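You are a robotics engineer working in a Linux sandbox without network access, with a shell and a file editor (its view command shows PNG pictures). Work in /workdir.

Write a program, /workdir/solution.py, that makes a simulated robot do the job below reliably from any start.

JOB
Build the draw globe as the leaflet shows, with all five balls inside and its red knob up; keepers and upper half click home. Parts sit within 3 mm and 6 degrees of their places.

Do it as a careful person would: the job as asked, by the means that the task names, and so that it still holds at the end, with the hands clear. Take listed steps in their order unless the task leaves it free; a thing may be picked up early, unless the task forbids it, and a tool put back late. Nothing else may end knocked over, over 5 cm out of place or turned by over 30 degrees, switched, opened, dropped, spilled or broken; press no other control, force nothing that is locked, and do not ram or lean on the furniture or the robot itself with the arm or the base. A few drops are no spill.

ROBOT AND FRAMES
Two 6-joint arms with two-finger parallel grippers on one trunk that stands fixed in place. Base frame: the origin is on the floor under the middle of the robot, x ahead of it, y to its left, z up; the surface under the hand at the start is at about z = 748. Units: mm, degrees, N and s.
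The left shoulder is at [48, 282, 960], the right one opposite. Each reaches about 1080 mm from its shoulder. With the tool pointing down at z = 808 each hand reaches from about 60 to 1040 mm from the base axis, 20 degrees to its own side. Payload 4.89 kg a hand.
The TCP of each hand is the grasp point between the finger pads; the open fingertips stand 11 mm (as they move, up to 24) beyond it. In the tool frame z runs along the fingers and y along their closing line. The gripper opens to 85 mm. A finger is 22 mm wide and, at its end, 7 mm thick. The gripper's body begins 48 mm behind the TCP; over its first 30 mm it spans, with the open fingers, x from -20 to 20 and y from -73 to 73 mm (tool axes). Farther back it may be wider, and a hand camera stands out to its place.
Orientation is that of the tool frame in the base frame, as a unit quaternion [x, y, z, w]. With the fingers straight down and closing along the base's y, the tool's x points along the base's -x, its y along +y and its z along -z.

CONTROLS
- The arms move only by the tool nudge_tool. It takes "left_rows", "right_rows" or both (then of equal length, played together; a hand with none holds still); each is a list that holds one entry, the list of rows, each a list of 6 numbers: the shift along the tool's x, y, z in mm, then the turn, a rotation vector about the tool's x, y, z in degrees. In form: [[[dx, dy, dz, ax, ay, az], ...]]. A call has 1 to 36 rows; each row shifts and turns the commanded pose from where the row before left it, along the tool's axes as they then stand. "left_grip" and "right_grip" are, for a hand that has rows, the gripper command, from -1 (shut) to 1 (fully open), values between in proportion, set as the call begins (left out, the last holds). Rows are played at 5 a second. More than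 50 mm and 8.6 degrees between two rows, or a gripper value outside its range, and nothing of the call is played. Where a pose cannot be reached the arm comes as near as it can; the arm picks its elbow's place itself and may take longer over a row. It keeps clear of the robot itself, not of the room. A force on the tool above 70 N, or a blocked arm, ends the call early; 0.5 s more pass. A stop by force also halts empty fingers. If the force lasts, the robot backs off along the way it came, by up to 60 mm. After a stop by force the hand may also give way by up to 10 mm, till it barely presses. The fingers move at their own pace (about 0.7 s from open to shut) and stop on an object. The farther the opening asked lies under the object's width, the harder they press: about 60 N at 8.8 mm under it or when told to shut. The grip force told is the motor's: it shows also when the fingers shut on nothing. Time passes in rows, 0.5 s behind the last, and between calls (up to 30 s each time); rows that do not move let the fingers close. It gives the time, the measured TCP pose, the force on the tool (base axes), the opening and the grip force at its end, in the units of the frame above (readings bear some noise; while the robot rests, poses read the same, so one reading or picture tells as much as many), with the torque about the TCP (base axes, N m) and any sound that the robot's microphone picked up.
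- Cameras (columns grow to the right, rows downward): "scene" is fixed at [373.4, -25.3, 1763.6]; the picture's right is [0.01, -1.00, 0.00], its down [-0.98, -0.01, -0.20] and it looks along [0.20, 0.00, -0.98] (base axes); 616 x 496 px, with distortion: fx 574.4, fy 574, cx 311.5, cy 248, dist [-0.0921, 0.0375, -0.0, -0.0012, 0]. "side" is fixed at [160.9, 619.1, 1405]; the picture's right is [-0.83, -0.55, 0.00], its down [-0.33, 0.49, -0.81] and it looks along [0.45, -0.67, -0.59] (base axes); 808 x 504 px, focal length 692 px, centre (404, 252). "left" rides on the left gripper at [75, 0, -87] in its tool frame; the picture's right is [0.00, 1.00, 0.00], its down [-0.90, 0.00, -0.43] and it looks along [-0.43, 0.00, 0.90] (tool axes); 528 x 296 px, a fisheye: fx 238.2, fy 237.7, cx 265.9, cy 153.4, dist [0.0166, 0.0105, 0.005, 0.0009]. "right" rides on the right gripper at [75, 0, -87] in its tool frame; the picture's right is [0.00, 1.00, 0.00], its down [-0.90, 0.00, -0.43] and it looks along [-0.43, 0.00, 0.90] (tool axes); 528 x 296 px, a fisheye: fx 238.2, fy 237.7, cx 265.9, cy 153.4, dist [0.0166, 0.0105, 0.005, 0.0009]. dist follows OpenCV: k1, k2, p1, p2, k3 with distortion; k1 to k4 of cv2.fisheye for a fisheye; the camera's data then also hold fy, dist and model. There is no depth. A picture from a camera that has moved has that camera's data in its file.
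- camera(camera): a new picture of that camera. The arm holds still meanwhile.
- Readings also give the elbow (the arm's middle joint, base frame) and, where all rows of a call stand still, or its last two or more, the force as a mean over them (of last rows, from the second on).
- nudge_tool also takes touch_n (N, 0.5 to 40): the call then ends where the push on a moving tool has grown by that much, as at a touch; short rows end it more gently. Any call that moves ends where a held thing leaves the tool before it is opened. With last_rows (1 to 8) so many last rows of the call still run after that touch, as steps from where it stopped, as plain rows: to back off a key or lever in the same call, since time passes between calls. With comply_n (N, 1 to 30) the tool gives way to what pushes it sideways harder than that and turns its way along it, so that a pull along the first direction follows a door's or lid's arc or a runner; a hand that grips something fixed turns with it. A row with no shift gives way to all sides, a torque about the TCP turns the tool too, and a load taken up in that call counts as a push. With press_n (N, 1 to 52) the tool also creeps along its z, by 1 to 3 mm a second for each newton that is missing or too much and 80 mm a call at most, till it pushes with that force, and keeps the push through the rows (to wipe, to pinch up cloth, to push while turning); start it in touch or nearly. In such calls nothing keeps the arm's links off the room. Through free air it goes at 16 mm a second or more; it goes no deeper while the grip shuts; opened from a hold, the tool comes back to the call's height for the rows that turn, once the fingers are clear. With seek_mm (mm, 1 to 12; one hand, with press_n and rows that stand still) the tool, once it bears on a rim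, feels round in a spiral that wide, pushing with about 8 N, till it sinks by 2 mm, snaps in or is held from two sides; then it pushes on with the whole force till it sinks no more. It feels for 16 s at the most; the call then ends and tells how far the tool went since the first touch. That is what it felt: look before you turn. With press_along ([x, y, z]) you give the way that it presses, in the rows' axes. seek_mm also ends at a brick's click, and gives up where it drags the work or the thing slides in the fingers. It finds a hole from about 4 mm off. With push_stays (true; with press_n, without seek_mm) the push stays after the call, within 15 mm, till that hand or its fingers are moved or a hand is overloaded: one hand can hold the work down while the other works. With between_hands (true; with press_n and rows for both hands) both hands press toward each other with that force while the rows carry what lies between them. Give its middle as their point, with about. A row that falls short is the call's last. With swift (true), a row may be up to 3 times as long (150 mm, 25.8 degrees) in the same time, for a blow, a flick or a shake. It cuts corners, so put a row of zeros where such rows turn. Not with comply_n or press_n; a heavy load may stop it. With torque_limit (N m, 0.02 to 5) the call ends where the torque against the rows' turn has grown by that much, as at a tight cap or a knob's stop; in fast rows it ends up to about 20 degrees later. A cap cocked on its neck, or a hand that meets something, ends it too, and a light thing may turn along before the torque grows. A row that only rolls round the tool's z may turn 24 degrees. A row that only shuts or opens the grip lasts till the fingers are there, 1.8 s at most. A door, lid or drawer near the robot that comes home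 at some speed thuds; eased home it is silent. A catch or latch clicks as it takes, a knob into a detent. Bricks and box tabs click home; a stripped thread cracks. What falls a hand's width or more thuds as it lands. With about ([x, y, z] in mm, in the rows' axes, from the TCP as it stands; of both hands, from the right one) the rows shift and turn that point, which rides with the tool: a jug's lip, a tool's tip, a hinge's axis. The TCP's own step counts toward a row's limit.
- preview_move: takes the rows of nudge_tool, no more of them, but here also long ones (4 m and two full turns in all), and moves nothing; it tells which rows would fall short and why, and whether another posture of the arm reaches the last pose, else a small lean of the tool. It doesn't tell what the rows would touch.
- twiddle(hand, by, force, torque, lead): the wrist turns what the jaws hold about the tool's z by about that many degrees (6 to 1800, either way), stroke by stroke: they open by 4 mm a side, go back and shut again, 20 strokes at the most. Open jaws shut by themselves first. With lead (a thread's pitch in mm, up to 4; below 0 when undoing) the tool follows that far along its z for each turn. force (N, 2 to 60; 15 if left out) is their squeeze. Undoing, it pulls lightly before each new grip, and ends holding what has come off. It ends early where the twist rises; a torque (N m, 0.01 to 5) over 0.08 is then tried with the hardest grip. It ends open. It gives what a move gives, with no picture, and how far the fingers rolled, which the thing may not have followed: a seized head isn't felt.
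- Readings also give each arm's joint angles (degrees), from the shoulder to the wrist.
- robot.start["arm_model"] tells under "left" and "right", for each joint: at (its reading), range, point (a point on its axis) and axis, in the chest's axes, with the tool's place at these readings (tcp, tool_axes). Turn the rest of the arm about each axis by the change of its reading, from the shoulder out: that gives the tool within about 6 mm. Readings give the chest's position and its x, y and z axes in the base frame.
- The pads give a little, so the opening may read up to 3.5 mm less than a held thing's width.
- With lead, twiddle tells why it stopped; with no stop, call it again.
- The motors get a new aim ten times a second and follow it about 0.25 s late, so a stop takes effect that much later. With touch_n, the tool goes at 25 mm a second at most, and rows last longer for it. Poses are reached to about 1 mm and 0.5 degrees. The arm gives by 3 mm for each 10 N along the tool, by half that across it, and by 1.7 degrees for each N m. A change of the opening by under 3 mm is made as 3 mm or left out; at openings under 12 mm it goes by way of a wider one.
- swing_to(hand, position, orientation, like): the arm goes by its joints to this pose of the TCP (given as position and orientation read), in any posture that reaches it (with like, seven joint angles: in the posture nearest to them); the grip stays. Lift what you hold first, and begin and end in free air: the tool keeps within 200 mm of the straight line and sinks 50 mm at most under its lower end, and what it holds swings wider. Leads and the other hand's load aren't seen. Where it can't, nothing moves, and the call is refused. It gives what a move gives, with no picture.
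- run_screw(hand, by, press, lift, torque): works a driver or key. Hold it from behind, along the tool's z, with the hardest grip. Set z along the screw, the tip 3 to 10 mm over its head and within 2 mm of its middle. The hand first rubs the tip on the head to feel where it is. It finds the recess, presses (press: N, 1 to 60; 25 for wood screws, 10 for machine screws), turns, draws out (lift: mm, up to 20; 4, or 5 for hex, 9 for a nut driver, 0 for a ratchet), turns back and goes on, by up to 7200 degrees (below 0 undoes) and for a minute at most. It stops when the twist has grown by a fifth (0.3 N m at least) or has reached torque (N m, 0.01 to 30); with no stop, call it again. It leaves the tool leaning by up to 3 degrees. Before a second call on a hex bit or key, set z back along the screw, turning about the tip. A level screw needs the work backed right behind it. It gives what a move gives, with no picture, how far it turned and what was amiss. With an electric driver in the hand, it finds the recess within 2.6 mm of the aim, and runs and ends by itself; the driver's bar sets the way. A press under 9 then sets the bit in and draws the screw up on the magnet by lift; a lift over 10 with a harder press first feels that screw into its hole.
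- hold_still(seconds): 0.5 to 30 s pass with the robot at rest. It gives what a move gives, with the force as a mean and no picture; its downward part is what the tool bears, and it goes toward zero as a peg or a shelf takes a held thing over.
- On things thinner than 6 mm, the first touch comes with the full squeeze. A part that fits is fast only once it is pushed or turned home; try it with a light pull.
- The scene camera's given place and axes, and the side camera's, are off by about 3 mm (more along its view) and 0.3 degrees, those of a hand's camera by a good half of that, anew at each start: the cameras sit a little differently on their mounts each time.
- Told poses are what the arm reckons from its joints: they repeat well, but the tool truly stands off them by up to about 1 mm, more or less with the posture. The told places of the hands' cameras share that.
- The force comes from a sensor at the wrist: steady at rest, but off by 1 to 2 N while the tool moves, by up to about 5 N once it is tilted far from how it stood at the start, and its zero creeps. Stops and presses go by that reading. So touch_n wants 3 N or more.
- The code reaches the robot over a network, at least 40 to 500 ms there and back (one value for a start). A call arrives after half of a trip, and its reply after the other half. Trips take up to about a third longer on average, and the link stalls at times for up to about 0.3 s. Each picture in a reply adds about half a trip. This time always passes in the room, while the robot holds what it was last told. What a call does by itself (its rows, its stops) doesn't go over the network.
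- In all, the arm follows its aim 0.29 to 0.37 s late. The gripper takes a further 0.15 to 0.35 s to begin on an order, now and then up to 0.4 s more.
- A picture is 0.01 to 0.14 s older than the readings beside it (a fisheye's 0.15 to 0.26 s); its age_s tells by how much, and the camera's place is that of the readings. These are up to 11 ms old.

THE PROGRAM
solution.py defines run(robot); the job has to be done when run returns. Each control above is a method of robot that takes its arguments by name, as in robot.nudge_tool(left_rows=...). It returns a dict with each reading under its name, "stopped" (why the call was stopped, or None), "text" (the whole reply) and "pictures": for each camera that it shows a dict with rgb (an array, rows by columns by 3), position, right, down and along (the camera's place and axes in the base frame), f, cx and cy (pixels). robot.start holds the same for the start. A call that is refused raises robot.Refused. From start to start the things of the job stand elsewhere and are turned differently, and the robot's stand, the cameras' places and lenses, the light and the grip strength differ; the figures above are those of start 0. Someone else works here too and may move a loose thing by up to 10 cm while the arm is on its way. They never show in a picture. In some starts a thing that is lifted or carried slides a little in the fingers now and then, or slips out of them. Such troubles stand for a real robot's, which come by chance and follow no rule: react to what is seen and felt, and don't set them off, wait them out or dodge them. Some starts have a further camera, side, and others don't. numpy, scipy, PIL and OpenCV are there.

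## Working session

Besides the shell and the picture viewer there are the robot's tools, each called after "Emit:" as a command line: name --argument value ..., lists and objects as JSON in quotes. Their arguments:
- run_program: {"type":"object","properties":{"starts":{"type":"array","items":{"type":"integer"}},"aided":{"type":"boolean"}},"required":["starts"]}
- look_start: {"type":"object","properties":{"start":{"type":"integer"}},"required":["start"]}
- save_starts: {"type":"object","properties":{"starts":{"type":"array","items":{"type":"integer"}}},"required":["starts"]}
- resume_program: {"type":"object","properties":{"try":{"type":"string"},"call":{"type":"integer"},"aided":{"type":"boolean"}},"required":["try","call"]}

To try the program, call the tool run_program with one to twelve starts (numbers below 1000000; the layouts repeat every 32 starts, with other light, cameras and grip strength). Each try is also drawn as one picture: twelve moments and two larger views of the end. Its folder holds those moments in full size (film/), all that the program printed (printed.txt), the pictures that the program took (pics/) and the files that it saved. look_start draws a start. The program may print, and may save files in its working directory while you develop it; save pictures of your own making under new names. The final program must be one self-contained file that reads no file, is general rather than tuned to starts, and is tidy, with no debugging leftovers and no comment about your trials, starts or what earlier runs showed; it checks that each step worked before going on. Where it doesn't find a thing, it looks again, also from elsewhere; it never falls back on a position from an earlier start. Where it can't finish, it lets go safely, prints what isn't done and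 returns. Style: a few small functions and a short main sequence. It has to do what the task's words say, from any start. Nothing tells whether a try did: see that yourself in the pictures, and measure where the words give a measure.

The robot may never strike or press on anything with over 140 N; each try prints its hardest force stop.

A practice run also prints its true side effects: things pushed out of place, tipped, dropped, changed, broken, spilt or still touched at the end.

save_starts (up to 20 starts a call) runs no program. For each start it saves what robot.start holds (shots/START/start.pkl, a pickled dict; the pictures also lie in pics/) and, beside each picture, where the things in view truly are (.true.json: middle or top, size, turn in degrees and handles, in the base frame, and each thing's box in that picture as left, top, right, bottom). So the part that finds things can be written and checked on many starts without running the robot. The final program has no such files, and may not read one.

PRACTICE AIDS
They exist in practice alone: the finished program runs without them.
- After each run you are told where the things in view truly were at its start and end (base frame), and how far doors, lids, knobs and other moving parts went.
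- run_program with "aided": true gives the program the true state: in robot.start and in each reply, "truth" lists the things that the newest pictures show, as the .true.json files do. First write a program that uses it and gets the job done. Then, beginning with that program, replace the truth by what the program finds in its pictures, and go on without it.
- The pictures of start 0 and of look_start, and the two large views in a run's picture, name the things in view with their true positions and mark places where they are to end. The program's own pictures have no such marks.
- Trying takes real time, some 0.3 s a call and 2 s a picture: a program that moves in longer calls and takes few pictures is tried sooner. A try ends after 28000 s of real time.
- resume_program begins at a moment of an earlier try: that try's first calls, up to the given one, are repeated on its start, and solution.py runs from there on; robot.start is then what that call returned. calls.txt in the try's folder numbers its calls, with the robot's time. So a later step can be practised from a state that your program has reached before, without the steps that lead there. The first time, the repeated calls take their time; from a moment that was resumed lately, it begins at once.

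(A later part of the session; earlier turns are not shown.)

```bash
cd /workdir; ls; cat build.sh; wc -l src/*
```

```text
__pycache__
bs.py
bsum.py
build.sh
common.py
crop.py
dev.py
ed.py
ends.py
exp
final_v1.py
final_v2.py
final_v3.py
fs.py
fu.py
fw.py
fw2.py
fz.py
layouts.txt
lf1.py
lf2.py
lv.py
meas.py
mock.py
mont.py
o1.py
o2.py
o3.py
o4.py
o5.py
o6.py
o7.py
o8.py
o9.py
p1.py
p2.py
p3.py
p4.py
p5.py
par.sh
pb.py
pics
q1.py
q2.py
q3.py
q4.py
q5.py
q6.py
q7.py
q8.py
q9.py
r1.py
r10.py
r11.py
r12.py
r13.py
r2.py
r3.py
r4.py
r5.py
r6.py
r7.py
r8.py
r9.py
resume.txt
rl.py
rl2.py
runs
shots
sl.sh
sm.sh
solution.py
sq.py
src
src_a
src_bak5
src_bak6
src_bak7
src_bak8
src_v2
src_v3
start0
sv.py
t1.py
t10.py
t2.py
t3.py
t4.py
t5.py
t6.py
t7.py
t8.py
t9.py
tr.py
tw.py
tw2.py
tw3.py
v
#!/bin/sh
# usage: build.sh [snippet ...]   (snippets from exp/ are appended)
cd /workdir
cat src/*.py > solution.py
for f in "$@"; do cat exp/$f.py >> solution.py; done
python -c "import ast;ast.parse(open('/workdir/solution.py').read())" && wc -l solution.py
  194 src/a_geometry.py
  207 src/b_models.py
  271 src/c_vision.py
   99 src/d_find.py
  186 src/e_arm.py
   77 src/f_plan.py
  277 src/g_cell.py
  229 src/h_steps.py
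  283 src/i_build.py
 1823 total
```

```bash
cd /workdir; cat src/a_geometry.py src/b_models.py
```

```text
"""Builds the draw globe: finds each part with the hand cameras, plans a grasp and fits it."""
import collections
import contextlib
import copy
import functools
import itertools

import cv2
import numpy as np
from scipy.spatial.transform import Rotation

X, Y, Z = np.eye(3)
inv = np.linalg.inv


# ------------------------------------------------------------------ poses and solids

def pose(at=(0, 0, 0), turn=(0, 0, 0)):
    """A 4x4 pose from a place (mm) and a rotation vector (degrees)."""
    matrix = np.eye(4)
    matrix[:3, :3] = Rotation.from_rotvec(turn, degrees=True).as_matrix()
    matrix[:3, 3] = at
    return matrix


def turned(axis, degrees):
    return pose(turn=axis * degrees)


def turn_of(matrix):
    return Rotation.from_matrix(matrix[:3, :3]).as_rotvec(degrees=True)


def nudge(pivot, values):
    """The motion that shifts by three values and turns by three more, in the pivot's axes."""
    return pivot @ pose(values[:3], values[3:]) @ inv(pivot)


def carry(frame, points):
    return points @ frame[:3, :3].T + frame[:3, 3]


def length(vectors):
    return np.sqrt(np.einsum('...i,...i->...', vectors, vectors))


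def unit(vectors):
    return vectors / np.maximum(length(vectors), 1e-9)[..., None]


def box(x, y, z, frame=np.eye(4)):
    """A block; each extent is a (low, high) pair or a width about the middle."""
    spans = np.array([s if np.ndim(s) else (-s / 2, s / 2) for s in (x, y, z)], float)
    return 'box', frame @ pose(spans.mean(1)), np.diff(spans)[:, 0] / 2


def rod(radius, span, frame=np.eye(4)):
    """A cylinder along the frame's z."""
    return ('rod',) + box(2 * radius, 2 * radius, span, frame)[1:]


def ball(radius, at=(0, 0, 0)):
    return 'ball', pose(at), np.full(3, float(radius))


def solid_distance(solid, points):
    kind, frame, half = solid
    local = (points - frame[:3, 3]) @ frame[:3, :3]
    if kind == 'ball':
        return length(local) - half[0]
    if kind == 'rod':
        local[..., 0] = local[..., 1] = length(local[..., :2])
    over = np.abs(local) - half
    inside = np.minimum(np.maximum(np.maximum(over[..., 0], over[..., 1]), over[..., 2]), 0)
    return length(np.maximum(over[..., kind == 'rod':], 0)) + inside


def solid_edges(solid, step):
    """Points on a solid's edges: rows of place, tangent and the two faces' normals."""
    kind, frame, half = solid
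    rows = []
    if kind == 'box':
        for (t, a, b), i, j in itertools.product([(X, Y, Z), (Y, Z, X), (Z, X, Y)], (-1, 1), (-1, 1)):
            count = max(2, round(2 * half @ t / step))
            rows += [[(t * ((2 * k + 1) / count - 1) + i * a + j * b) * half, t, i * a, j * b]
                     for k in range(count)]
    if kind == 'rod':
        for angle, i in itertools.product(np.arange(0, 2 * np.pi, step / half[0]), (-1, 1)):
            out = X * np.cos(angle) + Y * np.sin(angle)
            rows.append([(out + i * Z) * half, np.cross(Z, out), out, i * Z])
    rows = np.reshape(rows, (-1, 4, 3)) @ frame[:3, :3].T
    rows[:, 0] += frame[:3, 3]
    return rows


def solid_skin(solid, step):
    """Points on a solid's curved faces: rows of place and normal."""
    kind, frame, half = solid
    rows = np.zeros((0, 2, 3))
    if kind == 'rod':
        count = max(2, round(2 * half[2] / step))
        angle, height = np.meshgrid(np.arange(36) * np.pi / 18, (2 * np.arange(count) + 1) / count - 1)
        out = np.stack([np.cos(angle), np.sin(angle), 0 * angle], -1).reshape(-1, 3)
        rows = np.stack([(out + height.reshape(-1, 1) * Z) * half, out], 1)
    if kind == 'ball':
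        height = np.linspace(-1, 1, 400)
        angle, across = np.arange(400) * 2.39996, np.sqrt(1 - height ** 2)
        out = np.stack([across * np.cos(angle), across * np.sin(angle), height], 1)
        rows = np.stack([out * half, out], 1)
    rows = rows @ frame[:3, :3].T
    rows[:, 0] += frame[:3, 3]
    return rows


class Shape:
    """Solids less holes. `marks` only add edges; `bulk` only takes up room (glass, margins)."""

    def __init__(self, solids, holes=(), marks=(), bulk=(), step=3.0):
        self.solids, self.holes, self.bulk = list(solids), list(holes), list(bulk)
        self.marks, self.step = list(marks), step
        corners = np.array(list(itertools.product((-1, 1), repeat=3)))
        corners = np.vstack([carry(frame, corners * half) for _, frame, half in self.solids + self.bulk])
        self.bounds = box(*zip(corners.min(0), corners.max(0)))

    def distance(self, points, with_bulk=False):
        solids = self.solids + self.bulk * with_bulk
        result = np.min([solid_distance(s, points) for s in solids], 0, initial=1e4)
        for hole in self.holes:
            result = np.maximum(result, -solid_distance(hole, points))
        return result

    def surface(self, step):
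        """Points all over the outside, about `step` apart."""
        points = []
        for kind, frame, half in self.solids + self.bulk:
            grid = itertools.product(*[np.linspace(-1, 1, max(2, round(2 * h / step) + 1)) for h in half])
            cube = np.array([p for p in grid if np.abs(p).max() == 1])
            rounded = slice({'box': 0, 'rod': 2, 'ball': 3}[kind])
            cube[:, rounded] = unit(cube[:, rounded]) * np.abs(cube[:, rounded]).max(1, keepdims=True, initial=0)
            points.append(carry(frame, cube * half))
        points = np.vstack(points)
        return points[np.abs(self.distance(points, True)) < 0.05]

    def points(self):
        return self.surface(1.5 + length(self.bounds[2]) / 12)

    def filled(self):
        return Shape(self.solids + self.bulk)

    def hulls(self):
        return [Shape([solid]).surface(max(10, solid[2].max() / 8)) for solid in self.solids]

    def creases(self):
        rows = np.vstack([solid_edges(s, self.step) for s in self.solids + self.holes])
        filled = sum(self.distance(rows[:, 0] + 0.1 * (i * rows[:, 2] + j * rows[:, 3])) < 0
                     for i in (-1, 1) for j in (-1, 1))
        marked = [solid_edges(s, self.step) for s in self.marks]
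        return np.vstack([rows[filled % 2 == 1]] + marked)[:, :2]

    def skin(self):
        rows = np.vstack([solid_skin(s, self.step) for s in self.solids])
        return rows[np.abs(self.distance(rows[:, 0])) < 0.05]


class Thing:
    """A shape at a pose; `doubt` is by how many mm it may really stand out beyond that."""

    def __init__(self, shape, where, doubt=1.0):
        self.shape, self.pose, self.doubt = shape, where, doubt

    @property
    def middle(self):
        return carry(self.pose, self.shape.bounds[1][:3, 3])

    def distance(self, points, with_bulk=False, reach=40):
        """Distance from the thing; beyond `reach` that from its bounding box will do."""
        local = carry(inv(self.pose), points)
        result = solid_distance(self.shape.bounds, local)
        near = result < reach
        if near.any():
            result[near] = self.shape.distance(local[near], with_bulk)
        return result


def distance(things, points, with_bulk=False):
    result = np.full(points.shape[:-1], 1e4)
    for thing in things:
        result = np.minimum(result, thing.distance(points, with_bulk))
    return result


# ------------------------------------------------------------------ the hand

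CAMERA_MOUNT = pose((75, 0, -87), -25.5 * Y) @ turned(Z, 90)
ALONG_X = turned(Y, 90)
DOWN = turned(Y, 180)


def fingertip(gap):
    """How far the fingertips stand beyond the TCP at this opening."""
    return np.sqrt(57.5 ** 2 - (gap / 2 - 5.5) ** 2) - 33


def finger_solids(gap):
    """The two pads with their backs, and the links behind them."""
    tip, pad = fingertip(gap), gap / 2
    solids = [box(width, (pad + inner, pad + outer), (tip - back, tip - front), side)
              for width, inner, outer, back, front in
              [(22, 0, 7.5, 37.5, 0), (15, 7, 13.5, 37.5, 10), (28, 2, 24, 48, 36), (40, 0, 31, 85, 44)]
              for side in (np.eye(4), turned(Z, 180))]
    return solids[:4], solids[4:]


PAD_FACES = np.array(list(itertools.product(np.linspace(-10, 10, 11), (-0.5, 0.5), np.arange(-31, 0, 1.5))))
PALM = [rod(38, (-150, -63)), box(40, 60, (-70, -48))]
CAMERA_BODY = [box(44, 36, (-40, 3), CAMERA_MOUNT), box((30, 80), 24, (-125, -100))]
PAD_EDGES = np.array([((x, y * side, z), along) for side in (-1, 1) for x, y, z, along in
                      [(x, y, z, Z) for x, y in ((-11, 42.55), (11, 44.1)) for z in range(-22, 5, 2)]
                      + [(x, 42.55, z, X) for x in range(-6, 7, 2) for z in (10.7, -26.8)]])


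def contact(shape, tool, gap):
    """How much of the pads lies on the shape, with the tool at this pose in the shape's frame."""
    faces = carry(tool, PAD_FACES * (1, gap, 1) + fingertip(gap) * Z)
    return (shape.distance(faces) < 0.8) @ (1 - (PAD_FACES[:, 0] / 13) ** 2)


@functools.cache
def gripper_shape(gap):
    pads, links = finger_solids(gap)
    return Shape(pads + links + PALM)


@functools.cache
def gripper_points(gap, coarseness=1):
    """Points on the hand, each with the extra room that it wants: rows of x, y, z, room."""
    pads, links = finger_solids(gap)
    rows = []
    for solids, step, room in (pads, 3.5, 0), (links, 8, 2), (PALM + CAMERA_BODY, 14, 8):
        points = Shape(solids).surface(step * coarseness)
        rows.append(np.c_[points, np.full(len(points), room)])
    return np.vstack(rows)


# ------------------------------------------------------------------ the bench and the kit

def socket(x, y, size, foot, top):
    """The four walls of a holder."""
    (long, wide), at, wall = size, pose((x, y, 0)), 4.3
    return [wall_box for side in (at, at @ turned(Z, 180)) for wall_box in
            (box((long / 2 - wall, long / 2), wide, (foot, top), side),
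             box(long - 2 * wall, (wide / 2 - wall, wide / 2), (foot, top), side))]


TABLE_HEIGHT = 740
BENCH = Shape(
    [box((-165, 135), (125, 290), (0, 8)), box((-165, 135), (-295, -125), (0, 8)),
     box((-160, -100), 60, (0, 4)), *socket(-130, 0, (55, 27), 4, 16),
     *socket(-45, 190, (33, 25), 8, 26), *socket(-45, 255, (33, 25), 8, 26),
     *socket(-120, 190, (20, 24.5), 8, 16), *socket(-120, 255, (20, 24.5), 8, 16)],
    bulk=[rod(22, (8, 15), pose((65, 208, 0)))]
    + [rod(8, (8, 16), pose((x, y, 0))) for x, y in
       [(-125, -155), (-125, -210), (-125, -265), (-70, -183), (-70, -237)]],
    step=6)
TABLE = Shape([box((-207, 600), 2400, (-60, 0))])
LEANING = pose(154 * X, 28.5 * Y)
LEAFLET = Shape([box((0, 3), 420, (0, 306), LEANING)], bulk=[box((0, 200), 420, (0, 306), LEANING)], step=8)
SHIRTS = Shape([box((-148, 72), (387, 580), (0, 62))])
OTHER_TRAY = Shape([box((-165, 135), (-525, -360), (0, 8))])
OTHER_KIT = Shape([box((-165, 135), (-1000, -535), (0, 50)), rod(27, (8, 35), pose((-60, -410, 0))),
                   box((-145, -115), (-500, -395), (8, 26)), rod(46, (8, 60), pose((65, -445, 0))),
                   rod(55, (45, 114), pose((65, -445, 0))), box((48, 82), (-540, -350), (105, 115)),
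                   box((0, 200), (-1000, -400), (0, 306), LEANING)])

BASE = Shape([box(190, 110, (0, 24))],
             [box((x - 7.6, x + 7.6), 23.4, (6, 24)) for x in (-73, 73)], step=4)
UPRIGHT = Shape([box(14, 34, (18, 117.8)), box(14, 22, (0, 18))], [box(14, 10, (100, 117.8))])
KEEPER = Shape([box(16, 34, 12), box(13.4, 9, (-14.5, -6))], step=2)
WHEEL = Shape([rod(21.6, 16, ALONG_X)], marks=[box(16, 15.6, 15.6)], step=2)
BALL = Shape([ball(7.5)])
LOWER_HALF = Shape(
    [rod(54, 13.6), rod(6.8, 129, ALONG_X), rod(4, 166, ALONG_X),
     box((82.5, 100), 8, 8), box((-100, -82.5), 8, 8)],
    [rod(47, 13.6), ball(47), box(110, 110, (6.8, 60))],
    marks=[rod(19, (-44.6, -44.5))], bulk=[ball(50), rod(18, (-56, -47))])
UPPER_HALF = Shape([rod(54, (7, 12)), rod(46, (0, 7)), rod(12, (55, 73))],
                   [rod(43, (0, 12)), box(110, 110, (-60, 0))], bulk=[ball(50, (0, 0, 7))])


def spins(axis, step):
    return [turned(axis, angle) for angle in range(0, 360, step)]


class Kind:
    """A kind of thing. It may lie in any of its `rests`; `twins` are the turns that leave it the
    same. `pinches` are frames whose y is a line along which the fingers may close on it, each
    with the width there; the fingers come in at the `angles`, `depths` and `offsets` about it."""

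    def __init__(self, name, shape, colour, rests, twins, slack, pinches=(), angles=(), depths=(), offsets=(0,)):
        self.name, self.shape, self.colour, self.slack = name, shape, colour, slack
        self.rests, self.twins = np.array(rests), np.array(twins)
        self.choices = pinches, angles, depths, offsets
        self.size = length(shape.bounds[2])

    def apart(self, one, other):
        """By how many mm and how many degrees two poses of it differ."""
        shift = length(carry(one, self.shape.bounds[1][:3, 3]) - carry(other, self.shape.bounds[1][:3, 3]))
        trace = np.trace((inv(one) @ other @ self.twins)[:, :3, :3], axis1=1, axis2=2).max()
        return np.array([shift, np.degrees(np.arccos(np.clip((trace - 1) / 2, -1, 1)))])

    def all_ways(self, poses):
        """The poses, each turned in the ways that leave the part the same."""
        return np.array([where @ twin for where in poses for twin in self.twins[::len(self.twins) // 13 + 1]])

    def probes(self):
        """Points inside it, just outside it, on its edges and on its surface."""
        random = np.random.default_rng(0)
        _, frame, half = self.shape.bounds
        margin = 4 + self.size / 20
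        points = carry(frame, random.uniform(-1, 1, (30000, 3)) * (half + margin + 2))
        depth = self.shape.distance(points)
        plain = Shape(self.shape.solids, self.shape.holes + self.shape.marks).distance(points) < -1.5
        return (points[plain][:60], points[np.abs(depth - margin) < 2][:60],
                random.permutation(self.shape.creases[:, 0])[:120],
                random.permutation(self.shape.points)[:100])

    def grips(self):
        """The TCP's poses on the part, the widths there, and the shares of the best contact."""
        found = []
        for (frame, width), angle, depth, offset, flip in itertools.product(*self.choices, HALF_TURNS):
            grip = frame @ DOWN @ turned(Y, angle) @ pose((offset, 0, depth - fingertip(width))) @ flip
            if self.shape.distance(carry(grip, gripper_points(width + 8)[::3, :3]), True).min() > 1:
                found.append((grip, width, contact(self.shape, grip, width)))
        grips, widths, contacts = map(np.array, zip(*found))
        return grips, widths, contacts / contacts.max()


class Part(Thing):
    def __init__(self, kind, where):
        super().__init__(kind.shape, where, doubt=2)
        self.kind, self.fitted = kind, False
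        self.snags = []  # tool poses at which grasping it was tried in vain
        self.laid_at = np.zeros(3)

    def settle(self, supports):
        """Lays it level, and onto its support, if it nearly lies so."""
        up, middle = self.pose[2, :3], self.middle
        level = unit(np.where(np.abs(up) < 0.05, 0, up))
        self.pose = self.pose @ pose(turn=np.degrees(np.cross(level, up)))
        self.pose = pose(middle - self.middle) @ self.pose
        gap = distance(supports, carry(self.pose, self.shape.points), True).min()
        if -2 - self.kind.size / 20 < gap < 6:
            self.pose = pose(-gap * Z) @ self.pose


DARK, WOOD, WALNUT, RED, YELLOW, EDGE, ROOM = range(7)
LEVEL = [np.eye(4)]
ANY_FACE = [*spins(X, 180), turned(X, 90), turned(Y, 90)]
HALF_TURNS = spins(Z, 180)
FIXED = 1e-3
SLIDING = 4, 4, FIXED, FIXED, FIXED, 3
ROLLING = 3, 3, 1.5, FIXED, FIXED, FIXED
TUMBLING = 3, 3, 1.5, 5, 5, 5
ALL_ROUND = range(-165, 181, 15)
BENCHES = Kind('bench', BENCH, WOOD, LEVEL, LEVEL, SLIDING)
BASES = Kind('base', BASE, WALNUT, LEVEL, HALF_TURNS, SLIDING)
UPRIGHTS = Kind('upright', UPRIGHT, WOOD, ANY_FACE, HALF_TURNS, TUMBLING,
                [(pose(z * Z, yaw * Z), width) for z in (30, 65, 100) for yaw, width in ((0, 34), (90, 14))],
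                ALL_ROUND, (0, 4, 8, 15))
KEEPERS = Kind('keeper', KEEPER, DARK, ANY_FACE, HALF_TURNS, TUMBLING,
               [(np.eye(4), 34), (turned(Z, 90), 16), (pose(-4.25 * Z, 90 * X), 20.5)],
               ALL_ROUND, (-2.5, -1.5, -0.5, 1, 3, 5), (-3, 0, 3))
WHEELS = Kind('hand wheel', WHEEL, DARK, [ALONG_X, *spins(X, 30)[:3]],
              [a @ b for a in spins(X, 90) for b in HALF_TURNS], TUMBLING,
              [(spin, 43) for spin in spins(X, 15)[:12]], ALL_ROUND, (-1, 2, 6, 10), (-4, 0, 4))
BALLS = Kind('ball', BALL, YELLOW, LEVEL, spins(Z, 30), ROLLING, [(spin, 15) for spin in spins(Z, 15)[:12]],
             (-45, -30, -15, 0, 15, 30, 45), (2, 3.5, 5), (-8.5, -5, 0, 5, 8.5))
LOWER_HALVES = Kind('lower half', LOWER_HALF, RED, LEVEL, HALF_TURNS, TUMBLING,
                    [(side @ turned(Z, yaw) @ pose(51 * Y), 8) for side in HALF_TURNS for yaw in range(-40, 41, 20)]
                    + [(side @ pose(67 * X, roll * X), 13.6) for side in HALF_TURNS for roll in range(-90, 91, 15)],
                    range(-30, 31, 15), (2, 4))
UPPER_HALVES = Kind('upper half', UPPER_HALF, RED, [turned(X, 128), *LEVEL], spins(Z, 5), TUMBLING,
                    [(spin @ pose(66 * Z), 24) for spin in spins(Z, 20)[:9]]
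                    + [(spin @ pose((0, 48.5, 9.5), 180 * Y), 11) for spin in spins(Z, 20)],
                    range(-75, 76, 15), (1, 4, 7), (-3, 0, 3))

# The parts' places on the base, whose name plate faces -y, in the order of the leaflet's steps.
PLACES = {UPRIGHTS: [pose((x, 0, 6.2)) for x in (-73, 73)],
          LOWER_HALVES: [pose((0, 0, 110))],
          KEEPERS: [pose((x, 0, 130.2)) for x in (-73, 73)],
          WHEELS: [pose((91, 0, 110))],
          BALLS: [pose((0, 0, 92))] * 5,
          UPPER_HALVES: [pose((0, 0, 110))]}
CLICKING = KEEPERS, UPPER_HALVES
```

```bash
cd /workdir; cat src/e_arm.py src/f_plan.py
```

```text
# ------------------------------------------------------------------ the arms

SLIDE = 25  # how far a carried part may sink in the fingers unnoticed


class Trouble(Exception):
    """A step that did not go as planned."""


def blend(start, goal, spin, step):
    """Poses on the straight way to `goal`, going round by `spin` degrees about the tool's z."""
    swing = turn_of(inv(start) @ goal @ turned(Z, -spin))
    shift = goal[:3, 3] - start[:3, 3]
    count = int(max(length(shift) / step, (length(swing) + abs(spin)) / 7.5)) + 1
    return [pose(t * shift) @ start @ pose(turn=t * swing) @ turned(Z, t * spin)
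            for t in np.arange(1, count + 1) / count]


def straightened(tool):
    """The tool pose swung the short way till its fingers point down."""
    swing = np.degrees(np.arccos(-tool[2, 2].clip(-1, 1))) * unit(np.cross(Z, -tool[2, :3]))
    return tool @ pose(turn=swing)


class Arm:
    """One arm: where it can reach, what room it takes up, and its calls to the robot."""

    def __init__(self, robot, name):
        self.robot, self.name = robot, name
        self.side = 1 if name == 'left' else -1
        self.mount, self.offset, self.bias = CAMERA_MOUNT, np.zeros(3), np.zeros(3)
        self.reading, self.clicked = robot.start, False
        self.load = self.hold = self.grasp_view = None
        self.tool = self.measured

        model = robot.start['arm_model'][name]
        points, sideways = np.array(model['point']), np.array(model['axis'][1])
        in_plane = points - np.outer(points @ sideways, sideways)
        self.shoulder = points[0] + robot.start['chest position']
        self.offsets = (points[[3, 4, 5]] - points[0]) @ sideways
        self.upper_arm, self.forearm = length(in_plane[3] - in_plane[1]), length(in_plane[4] - in_plane[3])
        self.hand = abs((points[5] - model['tcp']) @ model['axis'][6])
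        self.wrist = length(np.cross(points[5] - model['tcp'], model['axis'][6]))

    @property
    def gap(self):
        return self.reading[f'{self.name}_finger_gap']

    @property
    def squeezing(self):
        return self.reading[f'{self.name}_gripper_force'] > 10

    @property
    def measured(self):
        turn = Rotation.from_quat(self.reading[f'{self.name}_orientation']).as_rotvec(degrees=True)
        return pose(self.reading[f'{self.name}_position'] + self.offset + self.bias, turn)

    def look(self):
        """Takes a picture; its place also tells the tool's pose more finely than the readings do."""
        view = View(self.robot.camera(camera=self.name)['pictures'][self.name], self)
        self.bias = self.bias + 0.5 * (view.tool[:3, 3] - self.measured[:3, 3])
        self.follow(view.tool)
        return view

    def follow(self, tool):
        self.tool = tool
        if self.load:
            self.load.pose = tool @ self.hold

    def posture(self, tools):
        """For tool poses: how far out of reach (below 0 if within), the last joint's angle, and the
        joints' places."""
        axis, centre = tools[:, :3, 2], tools[:, :3, 3] - self.hand * tools[:, :3, 2]
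        out = centre - self.shoulder
        radius = np.maximum(length(out[:, :2]), 140)
        heading = np.arctan2(out[:, 1], out[:, 0]) - np.arcsin(self.offsets[2] / radius)
        ahead = np.outer(np.cos(heading), X) + np.outer(np.sin(heading), Y)
        sideways = np.cross(Z, ahead)
        link = np.cross(axis, sideways)
        slant, link = length(link), unit(link)
        twist = np.degrees(np.arctan2((np.cross(link, -tools[:, :3, 0]) * axis).sum(1),
                                      (link * -tools[:, :3, 0]).sum(1)))
        wrist = centre - self.wrist * link
        reach = wrist - self.offsets[2] * sideways - self.shoulder
        span = length(reach)
        along = (self.upper_arm ** 2 - self.forearm ** 2 + span ** 2) / (2 * span)
        rise = np.sqrt((self.upper_arm ** 2 - along ** 2).clip(0))
        elbow = self.shoulder + along[:, None] * unit(reach) + rise[:, None] * np.cross(unit(reach), sideways)
        excess = np.max([span / (self.upper_arm + self.forearm) - 0.975, 1 - span / 240, 1 - radius / 260,
                         np.abs(twist) / 165 - 1, 0.3 - slant, -0.2 - (link * ahead).sum(1)], 0)
        chain = [elbow + self.offsets[0] * sideways, self.shoulder + reach + self.offsets[1] * sideways,
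                 wrist, centre, centre + 65 * axis]
        return excess, twist, np.stack(chain, 1)

    def strain(self, tools):
        """How awkward tool poses are: far tilted, far twisted or out of reach."""
        excess, twist, _ = self.posture(tools)
        tilt = np.degrees(np.arccos(-tools[:, 2, 2].clip(-1, 1)))
        strain = (tilt / 45) ** 2 / 2 + (tilt / 60) ** 6 + (twist / 155) ** 8
        return np.where((excess < 0) & (tilt < 85), strain, np.inf)

    def risk(self, tools, things, gap=None, coarseness=1):
        """For each tool pose: 0 with arm, hand and load far from the things, 1 at a touch."""
        tools = np.reshape(tools, (-1, 4, 4))
        excess, _, chain = self.posture(tools)
        shares = np.linspace(0, 1, 5)[:, None, None, None]
        links = chain[:, :-1] * shares + chain[:, 1:] * (1 - shares)
        points = gripper_points(round(self.gap if gap is None else gap), coarseness)
        if self.load and gap is None:
            points = np.vstack([points, np.pad(carry(self.hold, self.load.shape.points), ((0, 0), (0, 1)))])
        placed = points[:, :3] @ tools[:, :3, :3].transpose(0, 2, 1) + tools[:, None, :3, 3]
        total = 40 * excess.clip(0)
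        for thing in things:
            room = (thing.distance(links, True, reach=110) - 70).min((0, 2))
            near = thing.distance(placed[:, ::len(points) // 35], reach=-np.inf).min(1) < 70
            room[near] = np.minimum(room[near], (thing.distance(placed[near], True) - points[:, 3]).min(1))
            total += np.where(room > 0, np.exp(-room.clip(0) / thing.doubt), 1 - room)
        return total

    def way(self, start, goal, step):
        twists = self.posture(np.array([start, goal]))[1]
        return blend(start, goal, twists[1] - twists[0], step)

    def play(self, tools, settle=2, gap=None, **options):
        """Runs through the poses; tells whether it got through without being stopped."""
        steps = [inv(a) @ b for a, b in zip([self.tool, *tools], tools)]
        rows = [[*map(float, step[:3, 3]), *map(float, turn_of(step))] for step in steps] + [[0.0] * 6] * settle
        if gap is not None:
            options[f'{self.name}_grip'] = float(np.clip(gap / 42.5 - 1, -1, 1))
        for first in range(0, len(rows), 36):
            try:
                self.reading = self.robot.nudge_tool(**{f'{self.name}_rows': [rows[first:first + 36]]}, **options)
            except self.robot.Refused as refusal:
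                self.follow(self.measured)
                raise Trouble(f'a move was refused: {refusal}') from refusal
            self.clicked |= 'snap' in str(self.reading.get('heard'))
            if self.reading['stopped']:
                break
        goal = [self.tool, *tools][-1]
        error = inv(goal) @ self.measured
        astray = max(length(error[:3, 3]), length(turn_of(error))) > 1.5
        self.follow(self.measured if astray or self.reading['stopped'] or 'press_n' in options else goal)
        if self.load and self.gap < 4:
            part, self.load = self.load, None
            part.pose = pose((*part.middle[:2], TABLE_HEIGHT + 10))
            raise Trouble('it slipped out of the fingers')
        return not self.reading['stopped']

    def move(self, goal, step=30, **options):
        return self.play(self.way(self.tool, goal, step), **options)

    def shift(self, offset, step=15, **options):
        return self.move(pose(offset) @ self.tool, step, **options)

    def set_gap(self, gap):
        self.play([], settle=1, gap=gap)

    def press(self, force, direction, **options):
        self.play([], settle=6, press_n=force, press_along=(direction @ self.tool[:3, :3]).tolist(), **options)

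    def route(self, goal, things, overhead):
        """The lowest way to `goal` that is clear of the things: straight if short, else up, across and
        down; from under something, the hand first draws back along its fingers."""
        far = length((goal - self.tool)[:3, 3]) > 130
        allowed = 0.05 + 1.2 * self.risk([self.tool, goal], things).max()
        best, heights = (allowed + 0.7, None), np.arange(min(self.tool[2, 3], goal[2, 3]), 1200, 25)
        for start, upright, height in itertools.product(self.tool @ [np.eye(4), pose(-60 * Z)], (False, True), heights):
            raised = [pose(Z * max(0, height - end[2, 3])) @ end for end in (start, goal)]
            across = [straightened(end) for end in raised] if upright else raised
            corners = [self.tool, start, raised[0], *across, raised[1], goal]
            legs = [leg for leg in zip(corners, corners[1:]) if not np.allclose(*leg)] or [(goal, goal)]
            crossing = np.array([across[0], *self.way(*across, 20)])
            risk = far * self.risk(crossing, [overhead], self.gap, 3).max()
            if self.load and risk < best[0]:
                risk += min(0.3, self.risk(pose(-SLIDE * Z) @ crossing, things, coarseness=3).max())
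            if risk < best[0]:
                risk += self.risk([tool for leg in legs for tool in self.way(*leg, 12)], things).max()
            if risk < best[0]:
                best = risk, [tool for leg in legs for tool in (*self.way(*leg, 20 if self.load else 40), leg[1])][:-1]
            if risk < allowed:
                break
        if best[1] is None:
            raise Trouble(f'the {self.name} arm has no clear way')
        return best[1]


# ------------------------------------------------------------------ choosing a grasp

Grasp = collections.namedtuple('Grasp', 'cost arm part grip width way seat', defaults=[None] * 4)
PLAY = 10
STANDOFF = 32
GOOD, FAIR, HOPELESS = 8, 11, 22


def upward(tool):
    """A short step up, as nearly upright as the space between the pads allows."""
    return 35 * unit(Z - tool[:3, 1] * tool[2, 1])


def way_out(arm, part, tool, gap, things):
    """The risk and the step of the safer way between a grip on the part and free air: upward, or,
    from under an overhang, back along the fingers."""
    def risk(way):
        gone = np.array([0, 10, 25, 50, 75, 100, 130, 160])
        tools = [pose(min(100, mm) * unit(way) + max(0, mm - 100) * Z) @ tool for mm in gone]
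        hand = np.array([carry(on_way, gripper_points(gap)[::3, :3]) for on_way in tools[1:5]])
        return arm.risk(tools, things, gap) + 3 * (part.distance(hand, True).min() < 0.5)

    up, back = risk(upward(tool)), -100 * tool[:3, 2]
    best = up.max(), upward(tool)
    if up.max() > arm.risk([tool], things, gap)[0] + 0.3:
        room = distance(things, carry(part.pose, part.shape.points) + np.linspace(0, back, 8)[:, None], True).min(1)
        if room.min() >= min(0, room[0]):
            best = min(best, (risk(back).max() + 0.3, back), key=lambda choice: choice[0])
    return best


def awkwardness(arm, tools):
    """The arm's strain at the tool poses, which it must also be able to reach from well above."""
    flat = tools.reshape(-1, 4, 4)
    above = flat.copy()
    above[:, 2, 3] = (flat[:, 2, 3] + 60).clip(TABLE_HEIGHT + 240)
    return np.maximum(arm.strain(flat), arm.strain(above)).reshape(tools.shape[:-2])


def best_seat(arm, places, width, entry, things, limit=HOPELESS):
    """Of the tool poses at which a held part could be let go: the least cost, and which it is."""
    strains, best = awkwardness(arm, places), (np.inf, 0)
    least = strains + 10 * arm.risk(places, things, width + PLAY, 3)
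    for tried, index in enumerate(np.argsort(least)):
        if least[index] >= min(limit, best[0] - 0.5 * tried):
            break
        way = [pose(offset) @ places[index] for offset in
               (0 * Z, STANDOFF / 2 * entry, STANDOFF * entry, STANDOFF * entry + 40 * Z, upward(places[index]))]
        risk = max(arm.risk(way[:4], things, width).max(), arm.risk(way[::4], things, width + PLAY).max())
        best = min(best, (strains[index] + 10 * risk, index))
    return best


def best_grasp(arm, part, seats, entry, things):
    """The safest grip that takes the part from where it lies to one of the seats."""
    grips, widths, contacts = part.kind.grips
    seats = part.kind.all_ways(seats)
    picks, places = part.pose @ grips, seats @ grips[:, None]
    at_part = awkwardness(arm, picks) + 4 * (1 - contacts)
    for snag in part.snags:
        at_part += 5 * (length((picks - snag)[:, :3, 3]) + 20 * length((picks - snag)[:, :3, 2]) < 8)
    least = at_part + awkwardness(arm, places).min(1)
    for width in set(widths):
        some = (widths == width) & (least < HOPELESS)
        least[some] += 10 * arm.risk(picks[some], things, width + PLAY, 3)
    best = Grasp(HOPELESS, arm, part)
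    for tried, i in enumerate(np.argsort(least)[:200]):
        if least[i] >= best.cost - 0.02 * tried * (best.grip is not None):
            break
        risk, way = way_out(arm, part, picks[i], widths[i] + PLAY, things)
        cost = at_part[i] + 10 * max(risk, arm.risk([picks[i], pose(way) @ picks[i]], things, widths[i]).max())
        more, j = best_seat(arm, places[i], widths[i], entry, things, best.cost - cost)
        if cost + more < best.cost:
            best = Grasp(cost + more, arm, part, grips[i], widths[i], way, seats[j])
    return best
```

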